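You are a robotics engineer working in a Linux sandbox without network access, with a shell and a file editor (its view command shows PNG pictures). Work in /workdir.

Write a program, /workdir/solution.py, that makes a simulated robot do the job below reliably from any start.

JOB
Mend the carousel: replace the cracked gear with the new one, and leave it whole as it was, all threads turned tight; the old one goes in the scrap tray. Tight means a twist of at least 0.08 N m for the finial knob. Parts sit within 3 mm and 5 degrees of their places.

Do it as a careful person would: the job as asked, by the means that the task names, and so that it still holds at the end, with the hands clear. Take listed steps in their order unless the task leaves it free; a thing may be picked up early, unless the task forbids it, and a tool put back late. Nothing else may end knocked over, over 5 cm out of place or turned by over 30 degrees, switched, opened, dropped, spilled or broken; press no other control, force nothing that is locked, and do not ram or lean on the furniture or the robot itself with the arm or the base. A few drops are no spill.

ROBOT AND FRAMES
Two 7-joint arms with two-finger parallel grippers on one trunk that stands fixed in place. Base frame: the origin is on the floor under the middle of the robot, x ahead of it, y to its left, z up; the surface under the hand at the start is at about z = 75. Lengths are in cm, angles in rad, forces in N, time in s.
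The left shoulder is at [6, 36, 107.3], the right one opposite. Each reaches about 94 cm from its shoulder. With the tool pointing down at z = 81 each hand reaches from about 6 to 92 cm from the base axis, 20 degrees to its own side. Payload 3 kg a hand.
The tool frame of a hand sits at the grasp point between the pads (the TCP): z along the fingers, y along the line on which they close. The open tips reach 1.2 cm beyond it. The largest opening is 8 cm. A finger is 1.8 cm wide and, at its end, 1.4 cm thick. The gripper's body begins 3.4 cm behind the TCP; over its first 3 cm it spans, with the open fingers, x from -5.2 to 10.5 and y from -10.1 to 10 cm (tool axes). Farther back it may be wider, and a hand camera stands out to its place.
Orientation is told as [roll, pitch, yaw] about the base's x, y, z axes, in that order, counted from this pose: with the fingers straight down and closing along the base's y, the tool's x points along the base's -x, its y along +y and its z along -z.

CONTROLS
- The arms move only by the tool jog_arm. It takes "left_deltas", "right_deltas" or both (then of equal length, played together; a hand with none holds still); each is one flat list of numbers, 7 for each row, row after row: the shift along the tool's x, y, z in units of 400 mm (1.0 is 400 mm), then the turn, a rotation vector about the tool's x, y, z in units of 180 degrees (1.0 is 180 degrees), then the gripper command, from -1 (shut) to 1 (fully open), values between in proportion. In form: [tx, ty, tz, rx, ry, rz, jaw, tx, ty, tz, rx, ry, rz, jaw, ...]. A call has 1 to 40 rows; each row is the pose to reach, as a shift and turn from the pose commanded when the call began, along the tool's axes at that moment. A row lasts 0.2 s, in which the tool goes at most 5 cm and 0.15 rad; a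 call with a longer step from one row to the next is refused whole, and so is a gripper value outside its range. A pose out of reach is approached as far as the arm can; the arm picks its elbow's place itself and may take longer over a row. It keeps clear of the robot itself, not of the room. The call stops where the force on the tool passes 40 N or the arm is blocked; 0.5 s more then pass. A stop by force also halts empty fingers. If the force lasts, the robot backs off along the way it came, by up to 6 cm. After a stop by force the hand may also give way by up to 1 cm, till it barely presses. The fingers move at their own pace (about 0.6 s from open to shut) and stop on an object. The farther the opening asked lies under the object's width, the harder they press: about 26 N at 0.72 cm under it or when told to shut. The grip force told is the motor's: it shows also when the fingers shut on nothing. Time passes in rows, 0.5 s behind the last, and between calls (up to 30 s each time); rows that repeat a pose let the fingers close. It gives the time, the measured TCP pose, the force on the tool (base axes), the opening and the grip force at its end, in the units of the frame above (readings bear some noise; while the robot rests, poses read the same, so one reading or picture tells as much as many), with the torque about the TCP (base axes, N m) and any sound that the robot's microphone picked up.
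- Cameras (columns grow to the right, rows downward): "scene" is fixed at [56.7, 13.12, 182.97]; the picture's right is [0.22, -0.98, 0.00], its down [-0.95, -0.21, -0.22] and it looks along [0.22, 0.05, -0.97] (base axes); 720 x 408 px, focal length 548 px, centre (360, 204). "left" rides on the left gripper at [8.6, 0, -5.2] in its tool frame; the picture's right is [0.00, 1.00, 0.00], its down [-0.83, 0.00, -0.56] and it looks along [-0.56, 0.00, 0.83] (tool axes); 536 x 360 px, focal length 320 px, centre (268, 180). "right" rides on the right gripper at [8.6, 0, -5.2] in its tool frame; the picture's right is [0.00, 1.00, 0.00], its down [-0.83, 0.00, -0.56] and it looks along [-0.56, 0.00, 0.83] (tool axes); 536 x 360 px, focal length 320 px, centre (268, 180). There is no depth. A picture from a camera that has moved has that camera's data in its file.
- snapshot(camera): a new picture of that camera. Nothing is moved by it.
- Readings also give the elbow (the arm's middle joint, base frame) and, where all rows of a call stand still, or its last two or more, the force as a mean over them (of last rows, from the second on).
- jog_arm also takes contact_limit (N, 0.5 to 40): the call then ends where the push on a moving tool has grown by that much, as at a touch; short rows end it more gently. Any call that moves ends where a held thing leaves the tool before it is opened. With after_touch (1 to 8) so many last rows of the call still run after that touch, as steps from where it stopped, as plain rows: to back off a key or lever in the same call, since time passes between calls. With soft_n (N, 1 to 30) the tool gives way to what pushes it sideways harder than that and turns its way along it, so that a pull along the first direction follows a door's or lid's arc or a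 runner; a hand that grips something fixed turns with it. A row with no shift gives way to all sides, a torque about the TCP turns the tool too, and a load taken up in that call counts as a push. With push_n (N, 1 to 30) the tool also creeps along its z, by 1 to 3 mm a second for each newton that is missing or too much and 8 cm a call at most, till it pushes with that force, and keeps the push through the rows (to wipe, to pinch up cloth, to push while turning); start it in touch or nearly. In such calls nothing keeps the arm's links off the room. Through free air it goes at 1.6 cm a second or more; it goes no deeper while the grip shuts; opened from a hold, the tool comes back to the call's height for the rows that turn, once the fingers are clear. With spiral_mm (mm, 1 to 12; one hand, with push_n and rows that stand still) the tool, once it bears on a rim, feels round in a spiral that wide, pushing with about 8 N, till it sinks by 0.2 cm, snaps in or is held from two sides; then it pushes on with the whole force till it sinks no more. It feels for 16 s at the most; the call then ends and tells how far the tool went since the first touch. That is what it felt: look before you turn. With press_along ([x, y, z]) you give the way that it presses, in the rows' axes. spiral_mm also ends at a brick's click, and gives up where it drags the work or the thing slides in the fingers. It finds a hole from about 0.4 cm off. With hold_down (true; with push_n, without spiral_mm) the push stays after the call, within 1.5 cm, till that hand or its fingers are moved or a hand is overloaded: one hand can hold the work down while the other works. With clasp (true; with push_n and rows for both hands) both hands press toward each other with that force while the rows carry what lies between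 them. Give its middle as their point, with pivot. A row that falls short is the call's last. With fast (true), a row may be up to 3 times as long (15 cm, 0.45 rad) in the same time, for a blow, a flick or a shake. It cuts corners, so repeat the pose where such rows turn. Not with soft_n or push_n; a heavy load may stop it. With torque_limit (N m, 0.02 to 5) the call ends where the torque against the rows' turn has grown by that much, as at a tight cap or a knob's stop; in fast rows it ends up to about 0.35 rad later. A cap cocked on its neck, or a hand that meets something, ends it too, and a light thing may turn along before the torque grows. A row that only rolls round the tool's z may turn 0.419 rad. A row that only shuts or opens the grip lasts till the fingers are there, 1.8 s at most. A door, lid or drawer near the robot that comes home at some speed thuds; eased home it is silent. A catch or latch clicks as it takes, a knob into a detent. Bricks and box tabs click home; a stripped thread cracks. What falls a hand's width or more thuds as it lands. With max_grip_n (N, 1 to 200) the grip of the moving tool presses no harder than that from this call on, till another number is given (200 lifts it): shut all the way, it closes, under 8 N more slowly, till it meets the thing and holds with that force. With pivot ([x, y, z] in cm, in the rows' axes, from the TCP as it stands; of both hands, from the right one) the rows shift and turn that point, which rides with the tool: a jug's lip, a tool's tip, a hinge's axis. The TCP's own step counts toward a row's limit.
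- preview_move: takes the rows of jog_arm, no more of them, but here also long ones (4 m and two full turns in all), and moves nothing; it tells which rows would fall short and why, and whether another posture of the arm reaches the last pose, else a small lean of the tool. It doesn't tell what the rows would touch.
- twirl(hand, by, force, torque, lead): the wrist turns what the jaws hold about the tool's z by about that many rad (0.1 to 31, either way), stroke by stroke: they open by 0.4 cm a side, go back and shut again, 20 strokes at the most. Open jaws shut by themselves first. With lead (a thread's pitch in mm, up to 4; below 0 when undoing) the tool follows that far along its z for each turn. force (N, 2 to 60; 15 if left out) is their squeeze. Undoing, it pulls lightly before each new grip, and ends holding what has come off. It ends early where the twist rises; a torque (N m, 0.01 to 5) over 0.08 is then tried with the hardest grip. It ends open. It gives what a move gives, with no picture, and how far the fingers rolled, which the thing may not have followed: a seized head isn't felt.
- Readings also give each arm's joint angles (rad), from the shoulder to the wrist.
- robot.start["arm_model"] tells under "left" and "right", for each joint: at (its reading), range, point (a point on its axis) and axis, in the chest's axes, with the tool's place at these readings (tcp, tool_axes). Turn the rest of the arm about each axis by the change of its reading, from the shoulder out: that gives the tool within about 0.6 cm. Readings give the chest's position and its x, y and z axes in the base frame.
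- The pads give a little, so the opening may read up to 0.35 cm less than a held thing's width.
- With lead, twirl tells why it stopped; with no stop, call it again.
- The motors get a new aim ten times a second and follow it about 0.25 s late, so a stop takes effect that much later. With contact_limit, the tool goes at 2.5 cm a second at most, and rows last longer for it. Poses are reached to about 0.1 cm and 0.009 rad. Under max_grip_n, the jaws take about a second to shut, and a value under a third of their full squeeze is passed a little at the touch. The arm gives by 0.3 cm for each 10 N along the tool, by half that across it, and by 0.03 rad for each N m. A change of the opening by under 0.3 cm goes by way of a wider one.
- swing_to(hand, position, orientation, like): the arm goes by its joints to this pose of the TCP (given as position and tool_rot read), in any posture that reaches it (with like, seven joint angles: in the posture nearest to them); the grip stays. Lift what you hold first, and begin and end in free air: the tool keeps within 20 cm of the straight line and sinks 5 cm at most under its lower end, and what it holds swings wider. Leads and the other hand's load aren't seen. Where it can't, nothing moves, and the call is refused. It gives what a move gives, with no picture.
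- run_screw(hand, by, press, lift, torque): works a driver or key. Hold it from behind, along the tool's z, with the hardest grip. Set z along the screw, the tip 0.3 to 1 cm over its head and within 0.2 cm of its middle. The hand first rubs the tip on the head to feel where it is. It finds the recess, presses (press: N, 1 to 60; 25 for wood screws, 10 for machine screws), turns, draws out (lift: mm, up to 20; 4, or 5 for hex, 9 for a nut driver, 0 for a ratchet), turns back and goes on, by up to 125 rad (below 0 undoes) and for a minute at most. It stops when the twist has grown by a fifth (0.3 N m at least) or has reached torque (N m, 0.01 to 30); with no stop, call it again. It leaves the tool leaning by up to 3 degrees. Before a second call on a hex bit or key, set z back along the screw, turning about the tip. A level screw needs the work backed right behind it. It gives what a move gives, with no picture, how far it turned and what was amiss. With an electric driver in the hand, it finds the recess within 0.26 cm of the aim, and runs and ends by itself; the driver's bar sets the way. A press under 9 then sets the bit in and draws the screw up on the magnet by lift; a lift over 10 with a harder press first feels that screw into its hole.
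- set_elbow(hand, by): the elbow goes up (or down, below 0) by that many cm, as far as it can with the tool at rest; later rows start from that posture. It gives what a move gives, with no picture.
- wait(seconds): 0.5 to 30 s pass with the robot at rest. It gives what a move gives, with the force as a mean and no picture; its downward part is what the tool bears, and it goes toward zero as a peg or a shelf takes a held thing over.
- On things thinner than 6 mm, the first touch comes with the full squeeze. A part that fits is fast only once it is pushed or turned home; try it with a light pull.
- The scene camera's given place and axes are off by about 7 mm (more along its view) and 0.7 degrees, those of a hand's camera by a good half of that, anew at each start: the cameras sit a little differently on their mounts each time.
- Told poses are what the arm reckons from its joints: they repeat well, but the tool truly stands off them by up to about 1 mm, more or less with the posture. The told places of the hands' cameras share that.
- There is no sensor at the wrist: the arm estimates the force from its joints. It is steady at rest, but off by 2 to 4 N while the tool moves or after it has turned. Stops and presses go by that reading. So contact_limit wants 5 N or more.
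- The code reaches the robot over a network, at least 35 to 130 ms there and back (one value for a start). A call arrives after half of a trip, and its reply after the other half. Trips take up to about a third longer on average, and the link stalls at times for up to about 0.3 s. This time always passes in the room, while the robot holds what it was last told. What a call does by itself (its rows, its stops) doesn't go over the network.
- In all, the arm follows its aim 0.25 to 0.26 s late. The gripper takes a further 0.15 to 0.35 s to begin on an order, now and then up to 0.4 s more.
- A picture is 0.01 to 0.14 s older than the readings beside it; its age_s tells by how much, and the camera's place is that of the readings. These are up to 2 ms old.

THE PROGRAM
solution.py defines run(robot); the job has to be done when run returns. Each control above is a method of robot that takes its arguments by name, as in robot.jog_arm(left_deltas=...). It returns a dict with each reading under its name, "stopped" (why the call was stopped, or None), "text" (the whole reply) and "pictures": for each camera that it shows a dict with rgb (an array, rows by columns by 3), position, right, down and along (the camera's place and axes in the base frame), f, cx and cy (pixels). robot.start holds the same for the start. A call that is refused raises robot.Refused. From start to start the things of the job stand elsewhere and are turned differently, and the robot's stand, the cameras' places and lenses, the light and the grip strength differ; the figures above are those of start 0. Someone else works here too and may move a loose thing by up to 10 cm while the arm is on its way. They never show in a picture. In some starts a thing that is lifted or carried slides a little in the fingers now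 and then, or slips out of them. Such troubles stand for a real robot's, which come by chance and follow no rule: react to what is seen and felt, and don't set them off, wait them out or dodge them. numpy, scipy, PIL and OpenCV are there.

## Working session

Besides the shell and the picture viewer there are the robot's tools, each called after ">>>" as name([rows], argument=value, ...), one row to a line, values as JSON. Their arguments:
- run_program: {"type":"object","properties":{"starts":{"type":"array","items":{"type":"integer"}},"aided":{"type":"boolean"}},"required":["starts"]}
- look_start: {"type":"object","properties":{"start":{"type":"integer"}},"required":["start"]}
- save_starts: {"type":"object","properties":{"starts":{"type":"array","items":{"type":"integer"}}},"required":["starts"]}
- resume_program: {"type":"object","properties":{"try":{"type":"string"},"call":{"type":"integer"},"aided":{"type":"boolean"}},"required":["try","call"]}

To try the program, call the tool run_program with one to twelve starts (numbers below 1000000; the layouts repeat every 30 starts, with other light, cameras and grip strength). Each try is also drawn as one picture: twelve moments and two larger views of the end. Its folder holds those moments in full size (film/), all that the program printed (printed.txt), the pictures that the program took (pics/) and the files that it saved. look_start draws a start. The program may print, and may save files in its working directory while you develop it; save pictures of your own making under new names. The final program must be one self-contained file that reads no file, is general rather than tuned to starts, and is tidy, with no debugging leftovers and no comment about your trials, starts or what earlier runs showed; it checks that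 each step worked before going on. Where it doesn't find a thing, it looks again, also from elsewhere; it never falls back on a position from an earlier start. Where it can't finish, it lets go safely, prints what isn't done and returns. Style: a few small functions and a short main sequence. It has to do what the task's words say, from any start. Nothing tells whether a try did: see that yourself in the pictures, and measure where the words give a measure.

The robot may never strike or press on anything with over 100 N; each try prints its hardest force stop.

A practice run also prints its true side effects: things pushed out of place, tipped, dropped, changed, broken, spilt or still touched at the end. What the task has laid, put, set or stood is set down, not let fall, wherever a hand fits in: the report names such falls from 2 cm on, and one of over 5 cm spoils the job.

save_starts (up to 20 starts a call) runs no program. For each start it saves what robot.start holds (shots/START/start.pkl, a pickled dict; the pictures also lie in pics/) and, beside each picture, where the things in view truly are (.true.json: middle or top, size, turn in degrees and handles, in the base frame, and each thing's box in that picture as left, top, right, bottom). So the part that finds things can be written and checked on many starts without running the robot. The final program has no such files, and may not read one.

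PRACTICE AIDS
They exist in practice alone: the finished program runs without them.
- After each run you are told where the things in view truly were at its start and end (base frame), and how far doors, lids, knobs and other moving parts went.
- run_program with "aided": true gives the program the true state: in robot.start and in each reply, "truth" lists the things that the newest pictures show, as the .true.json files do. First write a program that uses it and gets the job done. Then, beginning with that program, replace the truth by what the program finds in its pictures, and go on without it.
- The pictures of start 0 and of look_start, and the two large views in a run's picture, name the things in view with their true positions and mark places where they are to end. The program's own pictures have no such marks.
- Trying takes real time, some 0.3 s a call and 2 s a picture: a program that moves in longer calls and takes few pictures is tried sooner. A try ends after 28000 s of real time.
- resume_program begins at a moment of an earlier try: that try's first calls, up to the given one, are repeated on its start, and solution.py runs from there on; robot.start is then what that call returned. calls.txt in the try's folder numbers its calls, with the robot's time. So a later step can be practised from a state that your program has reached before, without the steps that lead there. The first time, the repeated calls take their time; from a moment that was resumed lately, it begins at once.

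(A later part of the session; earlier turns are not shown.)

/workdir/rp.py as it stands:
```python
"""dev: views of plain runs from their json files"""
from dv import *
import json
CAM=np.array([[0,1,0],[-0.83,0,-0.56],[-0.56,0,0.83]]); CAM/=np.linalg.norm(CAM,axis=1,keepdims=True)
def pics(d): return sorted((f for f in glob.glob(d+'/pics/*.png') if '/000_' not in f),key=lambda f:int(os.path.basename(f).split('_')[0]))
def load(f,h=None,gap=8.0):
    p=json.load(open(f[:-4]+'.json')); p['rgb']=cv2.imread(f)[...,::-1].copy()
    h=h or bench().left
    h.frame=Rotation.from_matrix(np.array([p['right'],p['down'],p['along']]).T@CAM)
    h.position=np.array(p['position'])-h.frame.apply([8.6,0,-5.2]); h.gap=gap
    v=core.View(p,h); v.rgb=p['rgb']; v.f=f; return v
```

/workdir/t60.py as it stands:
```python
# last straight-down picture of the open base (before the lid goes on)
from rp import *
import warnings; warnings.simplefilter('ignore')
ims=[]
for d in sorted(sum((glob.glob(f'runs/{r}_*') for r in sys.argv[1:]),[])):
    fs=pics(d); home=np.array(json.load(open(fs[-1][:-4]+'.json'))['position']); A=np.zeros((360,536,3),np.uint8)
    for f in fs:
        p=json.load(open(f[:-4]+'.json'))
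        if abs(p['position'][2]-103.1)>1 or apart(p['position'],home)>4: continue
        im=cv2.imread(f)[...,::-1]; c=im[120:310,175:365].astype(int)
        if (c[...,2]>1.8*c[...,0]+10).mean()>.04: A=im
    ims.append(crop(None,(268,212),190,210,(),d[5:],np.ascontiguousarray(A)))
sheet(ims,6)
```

>>> run_program(starts=[185,204,223,224,225,228,229,230,235,236,237,238])

```text
start 185: the program ran to its end; ended at 1353 s after 687 calls; force stops 0; side effects: none; picture: runs/053_start185/film.png
truly, at the start (base frame, cm): carousel base middle [78.7, 18.8, 82.2], turned -96.0 degrees; base lid middle [78.7, 18.8, 78.6], turned -96.0 degrees; car platform middle [78.7, 18.8, 82.8], turned -96.0 degrees; striped canopy middle [78.7, 18.8, 86.5], turned -96.0 degrees; new gear middle [73.1, 31.7, 75.9], turned 76.0 degrees; finial knob middle [78.7, 18.8, 89.8], turned -96.0 degrees; scrap tray top [84.5, -1.7, 75.4], turned -73.0 degrees
truly, at the end (base frame, cm): carousel base middle [78.7, 18.8, 82.2], turned -93.0 degrees; base lid middle [78.7, 18.8, 78.6], turned -91.0 degrees; car platform middle [78.7, 18.8, 82.8], turned -91.0 degrees; striped canopy middle [78.7, 18.8, 86.5], turned -94.0 degrees; finial knob middle [78.7, 18.8, 89.8], turned -9.0 degrees; cracked gear middle [84.9, -3.1, 76.3], turned 171.0 degrees; scrap tray top [84.9, -3.0, 75.4], turned -70.0 degrees
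Trying again: the fingers are empty.
Trying again: the fingers are empty.
Trying again: the fingers are empty.
Trying again: the fingers are empty.
Trying again: the fingers are empty.
Trying again: the fingers are empty.
The carousel is mended.

start 204: the program ran to its end; ended at 936 s after 483 calls; force stops 0; side effects: none; picture: runs/053_start204/film.png
truly, at the start (base frame, cm): carousel base middle [81.0, 11.3, 82.2], turned -129.0 degrees; base lid middle [81.0, 11.3, 78.6], turned -129.0 degrees; car platform middle [81.0, 11.3, 82.8], turned -129.0 degrees; striped canopy middle [81.0, 11.3, 86.5], turned -129.0 degrees; new gear middle [71.0, 29.4, 75.9], turned 144.0 degrees; finial knob middle [81.0, 11.3, 89.8], turned -129.0 degrees; scrap tray top [78.0, -20.3, 75.4], turned -76.0 degrees; scrap tray middle [78.0, -20.3, 76.5], turned -76.0 degrees
truly, at the end (base frame, cm): carousel base middle [80.9, 11.1, 82.2], turned -133.0 degrees; base lid middle [80.9, 11.2, 78.6], turned -132.0 degrees; car platform middle [80.9, 11.2, 82.8], turned -130.0 degrees; striped canopy middle [80.9, 11.2, 86.5], turned -129.0 degrees; finial knob middle [80.9, 11.1, 89.8], turned 159.0 degrees; cracked gear middle [77.8, -19.9, 76.3], turned 148.0 degrees; scrap tray top [78.0, -20.3, 75.4], turned -76.0 degrees
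The carousel is mended.

start 223: the program ran to its end; ended at 920 s after 474 calls; force stops 0; side effects: none; picture: runs/053_start223/film.png
truly, at the start (base frame, cm): carousel base middle [80.9, 10.0, 82.2], turned -101.0 degrees; base lid middle [80.9, 10.0, 78.6], turned -101.0 degrees; car platform middle [80.9, 10.0, 82.8], turned -101.0 degrees; striped canopy middle [80.9, 10.0, 86.5], turned -101.0 degrees; new gear middle [84.0, 23.1, 75.9], turned 90.0 degrees; finial knob middle [80.9, 10.0, 89.8], turned -101.0 degrees; scrap tray top [83.6, -13.1, 75.4], turned -98.0 degrees; scrap tray middle [83.6, -13.1, 76.5], turned -98.0 degrees
truly, at the end (base frame, cm): carousel base middle [80.9, 9.9, 82.2], turned -102.0 degrees; base lid middle [80.9, 9.9, 78.6], turned -100.0 degrees; car platform middle [80.9, 10.0, 82.8], turned -101.0 degrees; striped canopy middle [80.9, 9.9, 86.5], turned -101.0 degrees; finial knob middle [80.9, 9.9, 89.8], turned -169.0 degrees; cracked gear middle [83.9, -13.0, 76.3], turned -117.0 degrees; scrap tray top [83.6, -13.1, 75.4], turned -98.0 degrees
The carousel is mended.

start 224: the program ran to its end; ended at 913 s after 490 calls; force stops 0; side effects: none; picture: runs/053_start224/film.png
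truly, at the start (base frame, cm): carousel base middle [74.8, 20.9, 82.2], turned -48.0 degrees; base lid middle [74.8, 20.9, 78.6], turned -48.0 degrees; car platform middle [74.8, 20.9, 82.8], turned -48.0 degrees; striped canopy middle [74.8, 20.9, 86.5], turned -48.0 degrees; new gear middle [87.8, 18.8, 75.9], turned -109.0 degrees; finial knob middle [74.8, 20.9, 89.8], turned -48.0 degrees; scrap tray top [74.4, -6.0, 75.4], turned -87.0 degrees; scrap tray middle [74.4, -6.0, 76.5], turned -87.0 degrees
truly, at the end (base frame, cm): carousel base middle [74.8, 20.8, 82.2], turned -48.0 degrees; car platform middle [74.8, 20.9, 82.8], turned -54.0 degrees; striped canopy middle [74.8, 20.9, 86.5], turned -46.0 degrees; finial knob middle [74.8, 20.8, 89.8], turned -121.0 degrees; cracked gear middle [74.4, -6.1, 76.3], turned -75.0 degrees; scrap tray top [74.4, -6.0, 75.4], turned -87.0 degrees
Trying again: the fingers are empty.
Trying again: the canopy has moved.
The carousel is mended.

start 225: the program ran to its end; ended at 862 s after 441 calls; force stops 0; side effects: none; picture: runs/053_start225/film.png
truly, at the start (base frame, cm): carousel base middle [77.6, 28.7, 82.2], turned -20.0 degrees; base lid middle [77.6, 28.7, 78.6], turned -20.0 degrees; car platform middle [77.6, 28.7, 82.8], turned -20.0 degrees; striped canopy middle [77.6, 28.7, 86.5], turned -20.0 degrees; new gear middle [78.2, 46.5, 75.9], turned -143.0 degrees; finial knob middle [77.6, 28.7, 89.8], turned -20.0 degrees; scrap tray top [83.8, 5.5, 75.4], turned -100.0 degrees
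truly, at the end (base frame, cm): carousel base middle [77.7, 28.7, 82.2], turned -25.0 degrees; base lid middle [77.8, 28.7, 78.6], turned -24.0 degrees; car platform middle [77.7, 28.7, 82.8], turned -20.0 degrees; striped canopy middle [77.7, 28.7, 86.5], turned -20.0 degrees; finial knob middle [77.7, 28.7, 89.8], turned -91.0 degrees; cracked gear middle [84.1, 5.6, 76.3], turned -66.0 degrees; scrap tray top [83.8, 5.5, 75.4], turned -100.0 degrees
The carousel is mended.

start 228: the program ran to its end; ended at 939 s after 448 calls; force stops 0; side effects: none; picture: runs/053_start228/film.png
truly, at the start (base frame, cm): carousel base middle [70.1, 17.9, 82.2], turned -54.0 degrees; base lid middle [70.1, 17.9, 78.6], turned -54.0 degrees; car platform middle [70.1, 17.9, 82.8], turned -54.0 degrees; striped canopy middle [70.1, 17.9, 86.5], turned -54.0 degrees; new gear middle [83.1, 12.9, 75.9], turned -124.0 degrees; finial knob middle [70.1, 17.9, 89.8], turned -54.0 degrees; scrap tray top [78.3, -11.4, 75.4], turned -101.0 degrees
truly, at the end (base frame, cm): carousel base middle [70.0, 17.8, 82.2], turned -55.0 degrees; base lid middle [70.0, 17.9, 78.6], turned -55.0 degrees; car platform middle [70.1, 17.8, 82.8], turned -54.0 degrees; striped canopy middle [70.0, 17.8, 86.5], turned -56.0 degrees; finial knob middle [70.0, 17.8, 89.8], turned -129.0 degrees; cracked gear middle [78.4, -11.5, 76.3], turned -100.0 degrees; scrap tray top [78.3, -11.4, 75.4], turned -101.0 degrees
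The carousel is mended.

start 229: the program ran to its end; ended at 1011 s after 525 calls; force stops 0; side effects: none; picture: runs/053_start229/film.png
truly, at the start (base frame, cm): carousel base middle [79.5, 7.9, 82.2], turned -109.0 degrees; base lid middle [79.5, 7.9, 78.6], turned -109.0 degrees; car platform middle [79.5, 7.9, 82.8], turned -109.0 degrees; striped canopy middle [79.5, 7.9, 86.5], turned -109.0 degrees; new gear middle [87.0, -7.7, 75.9], turned -175.0 degrees; finial knob middle [79.5, 7.9, 89.8], turned -109.0 degrees; scrap tray top [70.7, -13.5, 75.4], turned -78.0 degrees
truly, at the end (base frame, cm): carousel base middle [79.5, 7.9, 82.2], turned -114.0 degrees; base lid middle [79.5, 7.9, 78.6], turned -113.0 degrees; car platform middle [79.5, 7.9, 82.8], turned -117.0 degrees; striped canopy middle [79.5, 7.9, 86.5], turned -113.0 degrees; finial knob middle [79.5, 7.9, 89.8], turned 178.0 degrees; cracked gear middle [70.3, -13.5, 76.3], turned -173.0 degrees; scrap tray top [70.7, -13.5, 75.4], turned -78.0 degrees
Trying again: the fingers are empty.
The carousel is mended.

start 230: the program ran to its end; ended at 853 s after 451 calls; force stops 0; side effects: none; picture: runs/053_start230/film.png
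truly, at the start (base frame, cm): carousel base middle [71.5, 17.0, 82.2], turned -67.0 degrees; base lid middle [71.5, 17.0, 78.6], turned -67.0 degrees; car platform middle [71.5, 17.0, 82.8], turned -67.0 degrees; striped canopy middle [71.5, 17.0, 86.5], turned -67.0 degrees; new gear middle [74.6, 34.7, 75.9], turned 174.0 degrees; finial knob middle [71.5, 17.0, 89.8], turned -67.0 degrees; scrap tray top [78.7, -7.4, 75.4], turned -61.0 degrees; scrap tray middle [78.7, -7.4, 76.5], turned -61.0 degrees
truly, at the end (base frame, cm): carousel base middle [71.5, 16.8, 82.2], turned -69.0 degrees; base lid middle [71.4, 16.9, 78.6], turned -67.0 degrees; car platform middle [71.5, 16.9, 82.8], turned -66.0 degrees; striped canopy middle [71.5, 16.9, 86.5], turned -70.0 degrees; finial knob middle [71.5, 16.8, 89.8], turned -135.0 degrees; cracked gear middle [78.4, -7.4, 76.3], turned -80.0 degrees; scrap tray top [78.7, -7.4, 75.4], turned -61.0 degrees
The carousel is mended.

start 235: the program ran to its end; ended at 863 s after 458 calls; force stops 0; side effects: none; picture: runs/053_start235/film.png
truly, at the start (base frame, cm): carousel base middle [75.0, 15.1, 82.2], turned -130.0 degrees; base lid middle [75.0, 15.1, 78.6], turned -130.0 degrees; car platform middle [75.0, 15.1, 82.8], turned -130.0 degrees; striped canopy middle [75.0, 15.1, 86.5], turned -130.0 degrees; new gear middle [72.5, 29.7, 75.9], turned -104.0 degrees; finial knob middle [75.0, 15.1, 89.8], turned -130.0 degrees; scrap tray top [83.2, -11.8, 75.4], turned -91.0 degrees
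truly, at the end (base frame, cm): carousel base middle [75.0, 15.2, 82.2], turned -132.0 degrees; base lid middle [74.9, 15.2, 78.6], turned -132.0 degrees; car platform middle [75.0, 15.2, 82.8], turned -130.0 degrees; striped canopy middle [75.0, 15.2, 86.5], turned -130.0 degrees; finial knob middle [75.0, 15.2, 89.8], turned 154.0 degrees; cracked gear middle [83.1, -11.8, 76.3], turned 152.0 degrees; scrap tray top [83.2, -11.8, 75.4], turned -91.0 degrees
The carousel is mended.

start 236: the program ran to its end; ended at 914 s after 463 calls; force stops 0; side effects: none; picture: runs/053_start236/film.png
truly, at the start (base frame, cm): carousel base middle [79.1, 10.1, 82.2], turned -57.0 degrees; base lid middle [79.1, 10.1, 78.6], turned -57.0 degrees; car platform middle [79.1, 10.1, 82.8], turned -57.0 degrees; striped canopy middle [79.1, 10.1, 86.5], turned -57.0 degrees; new gear middle [64.5, 18.6, 75.9], turned 170.0 degrees; finial knob middle [79.1, 10.1, 89.8], turned -57.0 degrees; scrap tray top [81.8, -8.5, 75.4], turned -58.0 degrees
truly, at the end (base frame, cm): carousel base middle [79.0, 10.2, 82.2], turned -57.0 degrees; base lid middle [79.0, 10.2, 78.6], turned -58.0 degrees; car platform middle [79.0, 10.3, 82.8], turned -57.0 degrees; striped canopy middle [79.0, 10.3, 86.5], turned -57.0 degrees; finial knob middle [79.0, 10.2, 89.8], turned -135.0 degrees; cracked gear middle [81.8, -8.4, 76.3], turned -113.0 degrees; scrap tray top [81.8, -8.5, 75.4], turned -58.0 degrees
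The carousel is mended.

start 237: the program ran to its end; ended at 818 s after 422 calls; force stops 0; side effects: none; picture: runs/053_start237/film.png
truly, at the start (base frame, cm): carousel base middle [67.9, 26.0, 82.2], turned -43.0 degrees; base lid middle [67.9, 26.0, 78.6], turned -43.0 degrees; car platform middle [67.9, 26.0, 82.8], turned -43.0 degrees; striped canopy middle [67.9, 26.0, 86.5], turned -43.0 degrees; new gear middle [85.7, 18.2, 75.9], turned -50.0 degrees; finial knob middle [67.9, 26.0, 89.8], turned -43.0 degrees; scrap tray top [78.3, -1.9, 75.4], turned -79.0 degrees
truly, at the end (base frame, cm): carousel base middle [67.9, 25.9, 82.2], turned -43.0 degrees; base lid middle [68.0, 26.0, 78.6], turned -34.0 degrees; car platform middle [68.0, 26.0, 82.8], turned -42.0 degrees; striped canopy middle [68.0, 26.0, 86.5], turned -42.0 degrees; finial knob middle [67.9, 25.9, 89.8], turned -111.0 degrees; cracked gear middle [78.4, -1.6, 76.3], turned -70.0 degrees; scrap tray top [78.3, -1.9, 75.4], turned -79.0 degrees
The carousel is mended.

start 238: the program ran to its end; ended at 905 s after 476 calls; force stops 0; side effects: none; picture: runs/053_start238/film.png
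truly, at the start (base frame, cm): carousel base middle [71.7, 12.5, 82.2], turned -88.0 degrees; base lid middle [71.7, 12.5, 78.6], turned -88.0 degrees; car platform middle [71.7, 12.5, 82.8], turned -88.0 degrees; striped canopy middle [71.7, 12.5, 86.5], turned -88.0 degrees; new gear middle [89.2, 16.7, 75.9], turned 179.0 degrees; finial knob middle [71.7, 12.5, 89.8], turned -88.0 degrees; scrap tray top [73.2, -14.1, 75.4], turned -73.0 degrees; scrap tray middle [73.2, -14.1, 76.5], turned -73.0 degrees
truly, at the end (base frame, cm): carousel base middle [71.8, 12.4, 82.2], turned -92.0 degrees; base lid middle [71.8, 12.5, 78.6], turned -91.0 degrees; car platform middle [71.8, 12.5, 82.8], turned -90.0 degrees; striped canopy middle [71.8, 12.5, 86.5], turned -90.0 degrees; finial knob middle [71.8, 12.5, 89.8], turned -162.0 degrees; cracked gear middle [72.9, -14.0, 76.3], turned -80.0 degrees; scrap tray top [73.2, -14.1, 75.4], turned -73.0 degrees
Trying again: the fingers are empty.
The carousel is mended.
```

```bash
cd /workdir && cmp solution.py core.py && cmp core.py core_v11.py && wc solution.py && python t60.py 053 && ls runs | tail -15
```

```text
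 1086  6354 53888 solution.py
052_start206
052_start207
052_start208
053_start185
053_start204
053_start223
053_start224
053_start225
053_start228
053_start229
053_start230
053_start235
053_start236
053_start237
053_start238
```

View /workdir/pics/a.png

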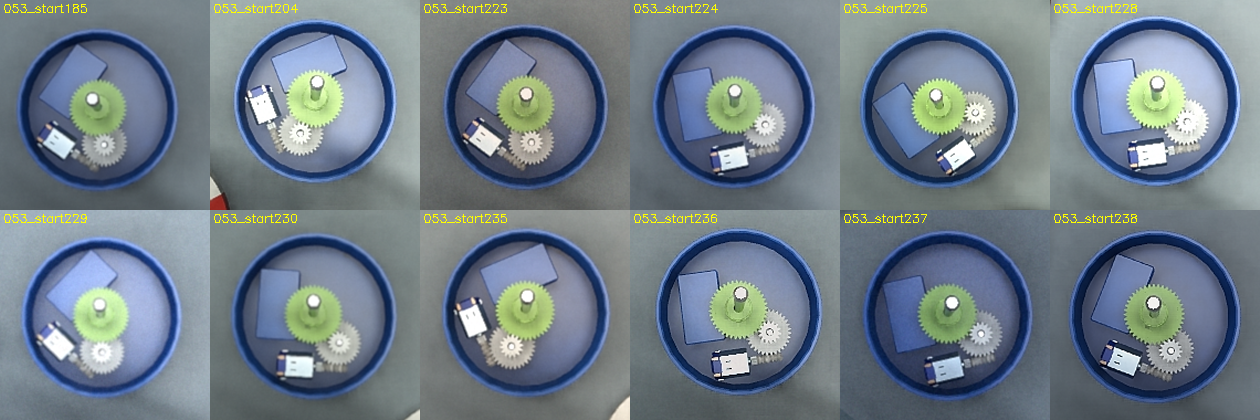

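```bash
cd /workdir && sed -n 1,520p solution.py
```

```text
"""Mend the carousel: take it apart, swap the cracked gear for the new one and rebuild it.

Lengths are in cm and angles in rad. A hand's attitude is a lean (of the fingers, out of the
vertical) and a heading (the way they lean; the hand's camera is on that side).
"""
from contextlib import ExitStack, suppress
from dataclasses import dataclass, replace

import cv2
import numpy as np
from scipy import ndimage
from scipy.spatial.transform import Rotation

UP = np.array([0.0, 0.0, 1.0])
TABLE = 75.0
AXLE_TOP, PIN_TOP, TRAY_FLOOR = 14.3, 2.7, 0.4  # above the table
PIN_OFFSET = 2.7  # from the axle
FINGERTIP = 1.49  # how far a leaning finger reaches below the TCP
LOOK_Z, CARRY_Z, SURVEY_Z = 93.5, 95.5, 108.0  # heights of the TCP
STATIONS = [(72, 38), (72, 2), (60, 2), (60, 38)]  # views that cover the table between them
FLAT, STEEP = np.radians(42), np.radians(30)  # leans that keep the gripper's body off the axle
BACKWARD = np.radians(-25)  # the lean at which the hand's camera just clears the table
MIDDLE_TURN = np.radians(135)  # the middle of the wrist's range
MEETING = np.array([55.0, 0.0, 122.0])  # where one hand passes a part to the other
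PITCH = 0.1
STROKE = 5.2  # how far the wrist rolls between two grips of the finial
THREAD = 7  # the length of its thread, in strokes
TRIES = 16
CELL = 0.5
GRID = np.stack(np.meshgrid(np.arange(45, 110, CELL), np.arange(-45, 80, CELL), indexing="ij"), -1)

# Weights of R, G and B under which a thing stands out.
RED, YELLOW, GREEN, BLUE = (1, -1, 0), (0.5, 0.5, -1), (0, 1, -1), (-1, 0, 1)
BEIGE, GOLD, LIGHT = (0, 1, -0.7), (1, 0, -0.6), (0.5, 0.5, 0)

# Least and most brightness, redness and yellowness against the table, and the share of the thing in that colour.
COLOURS = {
    "base": ((-9, -9, -9), (9, 0.2, -0.25), 0.9),
    "cracked gear": ((0, 0.08, 0.25), (9, 0.6, 0.75), 0.65),
    "new gear": ((0.3, -0.3, -0.3), (9, 0.3, 0.25), 0.65),
    "green gear": ((-9, -9, 0.5), (9, -0.08, 9), 0.85),
    "lid": ((-0.3, -0.05, 0.6), (9, 0.7, 9), 0.95),
    "platform": ((0.3, -0.3, -0.3), (9, 0.35, 0.3), 0.8),
    "canopy": ((-9, 1.5, -9), (9, 9, 0.6), 0.45),
    "finial": ((-9, 0.25, 0.5), (9, 0.9, 9), 0.8),
    "tray": ((-9, 0.75, 0.55), (9, 9, 9), 0.7),
}


class Trouble(Exception):
    """The job cannot go on."""


class Mishap(Trouble):
    """A part was missed, lost or not seated; the step can be tried again."""


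# ---------------------------------------------------------------- geometry

def ahead(heading):
    return np.array([np.cos(heading), np.sin(heading), 0.0 * heading]).T


def apart(a, b):
    """Distance as seen from above."""
    return np.linalg.norm(np.asarray(a)[..., :2] - np.asarray(b)[..., :2], axis=-1)


def wrap(angle, period=2 * np.pi):
    return (angle + period / 2) % period - period / 2


def tool_frame(lean, heading):
    return Rotation.from_euler("xyz", [np.pi, -lean, heading])


def rotation(pose):
    """The turn of a pose (position, yaw, tilt)."""
    return Rotation.from_rotvec([*pose[4:6], 0]) * Rotation.from_rotvec(pose[3] * UP)


def ring(radius, height, wall=0.0, hole=False, angles=None):
    """Outline samples (point, tangent, height of the wall below) with the part to their left."""
    if angles is None:
        angles = np.linspace(0, 2 * np.pi, 32 if hole else 96, endpoint=False)
    tangents = ahead(angles + (-1 if hole else 1) * np.pi / 2)
    return np.c_[radius * ahead(angles) + height * UP, tangents, np.full(len(angles), wall)]


def stripes():
    """Outline samples of the canopy's six red stripes."""
    samples = []
    for start in np.arange(6) * np.pi / 3:
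        for angle, way in ((start, 1), (start + np.pi / 6, -1)):
            slope = ahead(angle) - 0.357 * UP
            samples += [[*(3.263 * UP + r * slope), *(way * slope), 0] for r in np.linspace(2, 5.8, 8)]
        samples += list(ring(6.2, 1.05, 1.05, angles=start + np.linspace(0.07, 0.45, 7)))
    return np.array(samples)


def block(x, half_width, back):
    """Points that fill a box in the tool frame."""
    spans = x, (-half_width, half_width), (-back[1], -back[0])
    axes = [np.linspace(low, high, int((high - low) / 0.7) + 2) for low, high in spans]
    return np.stack(np.meshgrid(*axes), -1).reshape(-1, 3)


GRIPPER = np.vstack([
    block((-0.9, 0.9), 2.8, (-1.2, 1.0)), block((-0.9, 0.9), 4.0, (1.0, 3.4)),  # fingers
    block((-2.1, 2.1), 10.1, (3.4, 6.0)), block((-3.1, 3.1), 10.1, (6.0, 11.0)),  # body
    block((-5.2, -3.0), 1.7, (5.0, 9.0)), block((-4.4, 4.4), 4.4, (12.0, 22.0)),  # plug, wrist
    block((3.0, 8.5), 0.5, (8.0, 10.2)), block((7.6, 11.5), 1.3, (5.6, 9.1)),  # camera
])


@dataclass(eq=False)
class Part:
    name: str
    shade: tuple
    outline: np.ndarray
    solids: list  # upright cylinders (radius, height) that enclose it, the widest first
    seat: float = 0.0  # height of its underside above the table in the whole carousel
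    hold: float = 0.0  # height of the grasp above its underside
    width: float = 0.0  # opening of the jaws on it
    lean: float = FLAT
    entry: float = AXLE_TOP  # height of its underside when its hole meets what it goes over
    position: np.ndarray = None  # middle of its underside
    yaw: float = 0.0  # direction of the canopy's stripes or the base's pin
    tilt: tuple = (0.0, 0.0)  # as a level rotation vector
    turned: float = 0.0  # by how much the hands have turned it
    heading: float = None  # of the hand that set it down
    fallen: bool = False  # it is not known to stand on the table or on its seat
    axis: np.ndarray = None  # of a fallen part, from its underside to its top

    @property
    def radius(self):
        return self.solids[0][0]

    def grasp_point(self, position, attitude):
        lean, heading = attitude
        return position + self.hold * UP - 0.25 * lean * ahead(heading)


# ---------------------------------------------------------------- vision

class View:
    """A picture of a hand's camera in linear light, with the fingers blanked out."""

    def __init__(self, picture, hand):
        self.origin = np.asarray(picture["position"])
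        self.axes = np.array([picture["right"], picture["down"], picture["along"]])
        self.focal, self.centre = picture["f"], np.array([picture["cx"], picture["cy"]]) - 0.5
        self.mount = hand.mount
        self.light = (picture["rgb"].astype(np.float32) / 255) ** 2.2
        for side in (-1, 1):
            finger = [[x, side * (hand.gap / 2 + y), z] for x in (-1, 1)
                      for y, z in ((0, 1.3), (1.6, 1.3), (2.8, -2.5), (0, -2.5))]
            self.cover(self.light, hand.position + hand.frame.apply(finger), np.nan)
        self.brightness = self.light.max(2)

    def cover(self, image, corners, value):
        """Paint over a convex body."""
        cv2.fillConvexPoly(image, cv2.convexHull(np.int32(self.project(corners))), [value] * 3)

    def from_above(self, image, height):
        """An image's values at the cells of GRID at a height; NaN out of sight."""
        return sample(image, self.project(np.dstack([GRID, np.full(GRID.shape[:2], height)])))

    def project(self, points, change=0.0):
        """Pixels of points. The mount is the camera's shift and turn from its told place."""
        mount = self.mount + change
        local = (points - self.origin) @ self.axes.T + mount[:3]
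        local = local + np.cross(mount[3:], local)
        return self.centre + self.focal * local[..., :2] / local[..., 2:].clip(0.5)

    def trace(self, outline, pose):
        """Pixels and outward normals of an outline. A wall that faces the camera shows its foot."""
        turn = rotation(pose)
        points, tangents, axis = turn.apply(outline[:, :3]) + pose[:3], turn.apply(outline[:, 3:6]), turn.apply(UP)
        facing = (np.cross(tangents, axis) * (self.origin - points)).sum(1) > 0
        points -= np.outer(facing * outline[:, 6], axis)
        pixels = self.project(points, pose[6:])
        along = self.project(points + 0.01 * tangents, pose[6:]) - pixels
        return pixels, along[:, ::-1] * [-1, 1] / np.linalg.norm(along, axis=1, keepdims=True)


def sample(image, pixels):
    return ndimage.map_coordinates(image, [pixels[..., 1], pixels[..., 0]], order=1, cval=np.nan)


def find_edges(view, part, pose, spread, reach):
    """For each visible outline sample: how it moves with each unknown, and how far off an edge is."""
    pixels, normals = view.trace(part.outline, pose)
    moved = [view.trace(part.outline, pose + 1e-5 * step)[0] if step.any() else pixels for step in np.diag(spread)]
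    slopes = list(((moved - pixels) * normals).sum(2) * 1e5)
    reach = min(reach, int(np.ptp(pixels[:, 0]) / 4.5) + 1)
    steps = np.arange(-reach - 2, reach + 2.1, 0.25)
    profiles = sample(view.light @ np.float32(part.shade), pixels[:, None] + steps[:, None] * normals[:, None])
    fall = -ndimage.gaussian_filter(profiles, (1, 4), order=(0, 1), truncate=2)[:, 8:-8]
    visible, fall = np.isfinite(fall[:, 4 * reach]), np.nan_to_num(fall)
    offsets = steps[8 + fall.argmax(1)]
    found = (fall.max(1) > 0.005 * sample(view.brightness, pixels)) & (abs(offsets) < reach)
    return np.transpose(slopes + [np.where(found, offsets, 1e3)])[visible]


def fit(part, views, shift=(1, 1, 0), tilt=0.0, mount=(0, 0)):
    """Fit a part's outline to the views. The arguments tell how far each unknown may be off.

    Returns its pose (position, yaw, two tilts), the change of the camera's mount and the share
    of the visible outline that lies on edges.
    """
    start = np.r_[part.position, part.yaw, part.tilt, np.zeros(6)]
    spread = np.r_[shift, 0.2, tilt, tilt, np.repeat(mount, 3)]
    unknown = np.zeros(12)
    for reach in (14, 9, 6, 4, 3):
        edges = np.vstack([find_edges(view, part, start + spread * unknown, spread, reach) for view in views])
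        slopes, offsets, step = edges[:, :-1], edges[:, -1], np.zeros(12)
        for _ in range(5):
            weighted = slopes.T / (1 + ((offsets - slopes @ step) * 3 / reach) ** 2) ** 2
            step = np.linalg.solve(weighted @ slopes + np.eye(12), weighted @ offsets - unknown)
        unknown += step
    pose = start + spread * unknown
    return pose[:6], pose[6:], (abs(offsets - slopes @ step) < 2.5).sum() / max(len(offsets), 30)


def grooves(top, views):
    """The direction towards the finial's dome if its parallel grooves show on top, else None."""
    patch = np.stack(np.mgrid[-1:1:41j, -1:1:41j, :1], -1)[:, :, 0]
    tones = np.log([sample(view.brightness, view.project(top + patch)) + 0.02 for view in views])
    slopes = np.nan_to_num(np.gradient(tones, axis=1) + 1j * np.gradient(tones, axis=2)) * (apart(patch, UP) < 0.8)
    grain = (slopes ** 2).sum()
    if abs(grain) <= 0.3 * (abs(slopes) ** 2).sum():
        return None
    axis = ahead(np.angle(-grain) / 2)
    return axis if ((slopes ** 2 / grain).real * (patch @ axis)).sum() < 0 else -axis


def posture(part, views):
    """How a fallen part lies near its position: the share of its outline on edges, its position and its axis."""
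    floor, height = part.position[2], part.solids[-1][1]
    radius, _, wall = part.outline[0, :3]
    hole = ring(0.27, 0, hole=True)
    faces = [(part, UP, 0.1), (part, UP, 0.4)]  # the look from above, the part's axis in it, a tilt to begin with
    if "gear" in part.name:
        faces += [(replace(part, outline=np.vstack([ring(radius, 0, wall), hole])), -UP, tilt) for tilt in (0.1, 1.0)]
    elif part.name == "finial":
        faces = [(part, UP, 0), (replace(part, shade=GOLD, outline=np.vstack([ring(radius, 0)[::3], hole])), -UP, 0)]
    pose, _, share = fit(part, views)
    found = [(share + 0.1, pose[:3], UP)]
    highest, random = max(height + 1.5, 0.75 * part.radius), np.random.default_rng(0)
    for face, axis, tilt in faces:
        for count in range(24):
            pose = np.r_[part.position, part.yaw + count * np.pi / 3, tilt * ahead(count * np.pi / 12)[:2]]
            pose[:2] += random.normal(0, 0.17 * part.radius, 2) - 0.4 * height * rotation(pose).apply(axis)[:2]
            pose[2] += random.uniform(axis[2] < 0, highest - 1.5)
            trial = replace(face, position=pose[:3], yaw=pose[3], tilt=pose[4:])
            pose, _, share = fit(trial, views, (1, 1, 1), tilt=0.3 * (tilt > 0))
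            if -0.4 < pose[2] - floor < highest:
                found.append((share, pose[:3], rotation(pose).apply(axis)))
    share, position, axis = max(found, key=lambda result: result[0])
    along = grooves(np.r_[position[:2], floor + height], views) if part.name == "finial" else None
    if along is not None:
        return share, np.r_[position[:2], floor + radius] - height / 2 * along, along
    return share, position, axis


def spot(part, view, table_colour, others):
    """How well each cell of GRID matches a part's colour and size, from 0 to 1."""
    red, green, blue = np.log(view.light / table_colour + 0.05).transpose(2, 0, 1)
    tone, (low, high, cover) = np.dstack([green, red - green, green - blue]), COLOURS[part.name]
    glare = (green > 0.5) & (part.fallen and part.name == "finial")  # its underside mirrors the lamps
    alike = np.float32(np.all((tone > low) & (tone < high), 2) | glare)
    for other in others:
        for radius, height in other.solids:
            rim = other.position + ring(radius + 0.3, 0)[:, :3]
            view.cover(alike, np.vstack([rim, rim + height * UP]), 0)
    top = part.position[2] + part.outline[0, 2]
    alike = view.from_above(ndimage.uniform_filter(alike, 3), top)
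    if part.shade == LIGHT:  # unlike a well-lit patch of the table, a white part is lighter than all around it
        tones = np.nan_to_num(view.from_above(green, top), nan=9)
        alike *= ndimage.white_tophat(tones, int((2 * part.radius + 2) / CELL)) > 0.2
    distance = np.hypot(*np.mgrid[-20:21, -20:21]) * CELL - part.radius
    disc, around = distance < 0, abs(distance - 0.8) < 0.5
    return cv2.filter2D(np.nan_to_num(alike), -1, disc / disc.sum() - around / around.sum()) / cover


def stripe_yaw(canopy, view):
    angles = np.linspace(0, 2 * np.pi, 180, endpoint=False)
    red = sample(view.light @ np.float32(RED), view.project(canopy.position + 1.7 * UP + 4.5 * ahead(angles)))
    return np.angle(np.nansum(red * np.exp(6j * angles))) / 6 - np.pi / 12


def pin_yaw(base, view):
    """Direction from the axle to the bright top of the small gear's pin."""
    angles = np.linspace(0, 2 * np.pi, 360, endpoint=False)
    light = sample(view.light[..., 0], view.project(base.position + PIN_TOP * UP + PIN_OFFSET * ahead(angles)))
    return np.angle(np.nansum((2 * light - np.nanmax(light) - np.nanmedian(light)).clip(0) * np.exp(1j * angles)))


def table_map(view, height):
    """For each cell of GRID: 1 in the view's largest smooth, bright area, 0 outside, NaN if unseen."""
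    tone = ndimage.gaussian_filter(np.log(view.light + 0.01), (1.5, 1.5, 0))
    slope = np.hypot(*np.gradient(tone, axis=(0, 1))).max(2)
    smooth = slope < 0.02 + 2.5 * np.nanmedian(slope)
    bright = tone[..., 1] > np.percentile(tone[..., 1][smooth], 70) - 0.7
    areas, _ = ndimage.label(ndimage.binary_erosion(smooth & bright, border_value=1))
    table = np.where(np.isnan(slope), np.nan, areas == np.bincount(areas[areas > 0]).argmax())
    return view.from_above(table, height).round()


# ---------------------------------------------------------------- moving a hand

class Hand:
    """One arm. position and frame are as measured; aim is the pose it is taken to be told."""

    def __init__(self, robot, side):
        self.robot, self.side = robot, side
        self.sign = 1 if side == "left" else -1
        self.shoulder = np.array([6, 36 * self.sign, 107.3])
        self.mount = np.zeros(6)
        self.opening = 8.0
        self.read(robot.start)

    def read(self, reply):
        """Take over a reply's readings; returns why the call ended early, if it did."""
        self.position = np.array(reply[f"{self.side}_position"], float)
        self.frame = Rotation.from_euler("xyz", reply[f"{self.side}_tool_rot"]) * tool_frame(0, np.pi)
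        self.gap = reply[f"{self.side}_finger_gap"]
        self.aim = self.position, self.frame
        if self.opening == 0 and self.gap < 0.8:
            self.opening = 2.5
            raise Mishap("the fingers are empty")
        return reply["stopped"] or ("out of reach" if "out of reach" in reply["text"] else "")

    @property
    def attitude(self):
        x, y, z = self.aim[1].as_matrix().T
        turn = self.turn(self.position, np.arctan2(y[0], -y[1]))
        return np.arctan2(x[2], -z[2]), self.heading(self.position, turn)

    def heading(self, position, turn=0.0):
        """The heading of a hand that is turned to its own side from the line of the arm."""
        return np.arctan2(position[1] - self.shoulder[1], position[0] - self.shoulder[0]) + self.sign * turn

    def turn(self, position, heading):
        """The turn, counted within the wrist's range, that gives a heading."""
        return MIDDLE_TURN + wrap(self.sign * (heading - self.heading(position)) - MIDDLE_TURN)

    def slack(self, position, attitude):
        """By how much the arm could stretch farther at a pose."""
        fingers = tool_frame(*attitude).apply(UP)
        arm = position - 20.7 * fingers - self.shoulder
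        return 71.9 - np.hypot(arm @ fingers, np.linalg.norm(np.cross(arm, fingers)) - 8.8)

    def within_reach(self, position, attitude, margin):
        """A position, drawn in towards the shoulder if the arm would have less slack than the margin."""
        return position - max(0, margin - self.slack(position, attitude)) * ahead(self.heading(position))

    def body(self, position, attitude):
        """Balls (centres, radii) round the gripper, and round the wrist however the elbow stands."""
        frame = tool_frame(*attitude)
        root = position - 20.7 * frame.apply(UP)
        inward = (self.shoulder - root) / np.linalg.norm(self.shoulder - root)
        x, y, _ = frame.inv().apply(inward)
        wrists = root + 8.8 * frame.apply(ahead(np.arctan2(y, x) + self.sign * np.linspace(0, 1, 5)))
        centres = np.vstack([position + frame.apply(GRIPPER), wrists, wrists + 8 * inward])
        return centres, np.r_[np.zeros(len(GRIPPER)), np.full(10, 6.5)]

    def jog(self, rows, **options):
        """Play rows of (shift, turn) in the tool's axes."""
        rows = np.c_[np.array(rows) / np.repeat([40, np.pi], 3), np.full(len(rows), self.opening / 4 - 1)]
        return self.read(self.robot.jog_arm(**{f"{self.side}_deltas": rows.ravel().tolist()}, **options))

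    def move(self, position, attitude=None, step=4.0, margin=-np.inf, **options):
        """Go as straight as a margin of reach allows; returns why it ended early, if it did."""
        if attitude is not None:
            self.wanted = attitude
        start, end = np.r_[self.aim[0], self.attitude], np.r_[position, self.wanted]
        count = int(max(np.linalg.norm((end - start)[:3]) / step, np.linalg.norm((end - start)[3:]) / 0.13)) + 2
        poses = np.linspace(start, end, count)
        for pose in poses[1:-1]:
            pose[:3] = self.within_reach(pose[:3], pose[3:], margin)
        for leg in np.array_split(poses, count // 23 + 1):
            origin, back = self.aim[0], self.aim[1].inv()
            rows = [np.r_[back.apply(pose[:3] - origin), (back * tool_frame(*pose[3:])).as_rotvec()] for pose in leg]
            while np.linalg.norm(rows[0][3:]) > 0.14:
                rows.insert(0, rows[0] * 0.6)
            stopped = self.jog(rows, **options)
            if stopped:
                return stopped
            frames = Rotation.concatenate([tool_frame(*leg[-1, 3:]), self.frame])
            self.aim = 0.7 * leg[-1, :3] + 0.3 * self.position, frames.mean([0.7, 0.3])
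        return ""

    def settle(self, position):
        """Creep up to a position, and close in on it as far as the arm can."""
        for _ in range(4):
            self.move(position, step=0.2)
            if apart(self.position, position) < 0.035:
                break

    def level(self, height, **options):
        return self.move(np.r_[self.aim[0][:2], height], **options)

    def press(self, position, step=0.1):
        """Sink to a position until something is touched."""
        stopped = self.move(position, step=step, contact_limit=5)
        if stopped:
            self.aim = np.r_[position[:2], self.position[2]], tool_frame(*self.wanted)
        return stopped

    def touch(self, position):
        """Sink onto something that should stop the hand at a position; returns how much higher it does."""
        if self.position[2] > position[2] + 2:
            self.press(position + UP, step=0.45)
        for _ in range(3):
            if not self.press(position - 0.5 * UP) or self.position[2] < position[2] + 0.15:
                break
        return self.position[2] - position[2]

    def unfold(self):
        """Swing to a pose high over the table, in the posture that leaves the joints most room."""
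        self.wanted = FLAT, 0.0
        self.read(self.robot.swing_to(hand=self.side, position=[70, 34 * self.sign, SURVEY_Z],
                                      orientation=[0, FLAT, np.pi], like=[0, 0.3, 0, 2.0, 0, 0.2, -np.pi]))

    def rise(self):
        if self.position[2] < LOOK_Z - 0.5:
            self.level(LOOK_Z, step=2.5)

    def travel(self, position, attitude, step=4.0):
        """Go to a pose above everything on the table."""
        self.rise()
        stopped = self.move(position, attitude, step, margin=1)
        if stopped == "out of reach":
            self.move(self.shoulder + 55 * ahead(self.heading(self.position)), self.attitude)
            self.unfold()
            stopped = self.move(position, attitude, 2, margin=1)
        if stopped:
            raise Trouble(f"the arm did not get to its place ({stopped})")

    def rest(self):
        self.travel([52, 44 * self.sign, 116], self.attitude)

    def jaws(self, opening, force=200):
        self.opening, aim = opening, self.aim
        self.jog([np.zeros(6)] * 2, max_grip_n=force)
        self.aim = aim

    def close_on(self, point, width):
        """Sink to a point and grasp something of a known width."""
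        self.move(point, step=0.4, contact_limit=8)
        self.jaws(0)
        if abs(self.gap - width) > 0.25 or self.position[2] > point[2] + 0.5:
            self.jaws(width + 1.5)
            raise Mishap("a part is badly held")

    def roll(self, angle, advance=0.0):
        """Turn the upright hand clockwise while it sinks by advance."""
        shares = np.linspace(0, 1, int(max(abs(angle) / 0.4, abs(advance) / 0.1)) + 2)[1:]
        position, frame = self.aim
        if self.jog(np.outer(shares, [0, 0, advance, 0, 0, angle])):
            raise Trouble("the wrist was stopped while turning")
        self.aim = position - advance * UP, frame * Rotation.from_rotvec([0, 0, angle])
        self.wanted = 0.0, self.attitude[1]

    def face(self, turn):
        """Roll the upright hand to a turn."""
        self.roll(self.attitude[1] - self.heading(self.position, turn))

    def twirl(self, angle, torque):
        """Turn a knob down its thread by up to an angle and let go; tells whether the torque was reached."""
        stopped = self.read(self.robot.twirl(hand=self.side, by=angle, lead=10 * PITCH, torque=torque))
        self.opening, self.wanted = self.gap, (0.0, self.attitude[1])
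        return "rose" in stopped

    def view(self):
        aim = self.aim
        self.read(self.robot.wait(seconds=0.5))
        self.aim = aim
        return View(self.robot.snapshot(camera=self.side)["pictures"][self.side], self)

    def attitudes(self, place, lean):
        """Attitudes for work at a place. Unless the arm is stretched out, the wrist must stay bent."""
        least = 30 if lean and self.slack(place, (lean, self.heading(place))) > 12 else -22.5
        turns = sorted(np.radians(np.arange(least, 121 if lean else 211, 7.5)), key=lambda turn: abs(turn - 0.8))
        return [(lean, self.heading(place, turn)) for turn in turns]

    def view_from(self, position, attitude):
        """A view from a pose, or from as near to it as the arm reaches."""
        self.rise()
        self.opening = 8.0
        self.travel(self.within_reach(position, attitude, 2), attitude)
        return self.view()

    def look(self, place, height=LOOK_Z):
        """A view from straight above a place."""
        poses = [(np.r_[place[:2], height] - 4 * ahead(heading), (lean, heading))
                 for lean, heading in self.attitudes(np.r_[place[:2], height], FLAT)]
        return self.view_from(*max(poses, key=lambda pose: min(self.slack(*pose), 3)))


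# ---------------------------------------------------------------- the job

class Bench:
    """The things on the table, and the steps that handle them."""

    def __init__(self, robot):
        self.left, self.right = Hand(robot, "left"), Hand(robot, "right")
        self.hand = self.left
        self.table = TABLE
        self.on_table = np.ones(GRID.shape[:2], bool)
        self.to_edge = self.to_clutter = np.ones(GRID.shape[:2])
        self.shelf = np.inf  # the y just past the table's left end, where a shelf may stand
        self.load = None  # the part in the hand
        self.offset = None  # the middle of its underside, in the tool frame
        self.taken = None  # the attitude it was taken in
        self.home = None  # the carousel's position as found
        self.stripes = np.nan  # the canopy's last yaw on the carousel, unless it has been off since
        self.base = Part("base", BLUE, ring(5.8, 3.4, 3.4), [(5.8, 3.4), (0.3, AXLE_TOP)])
```

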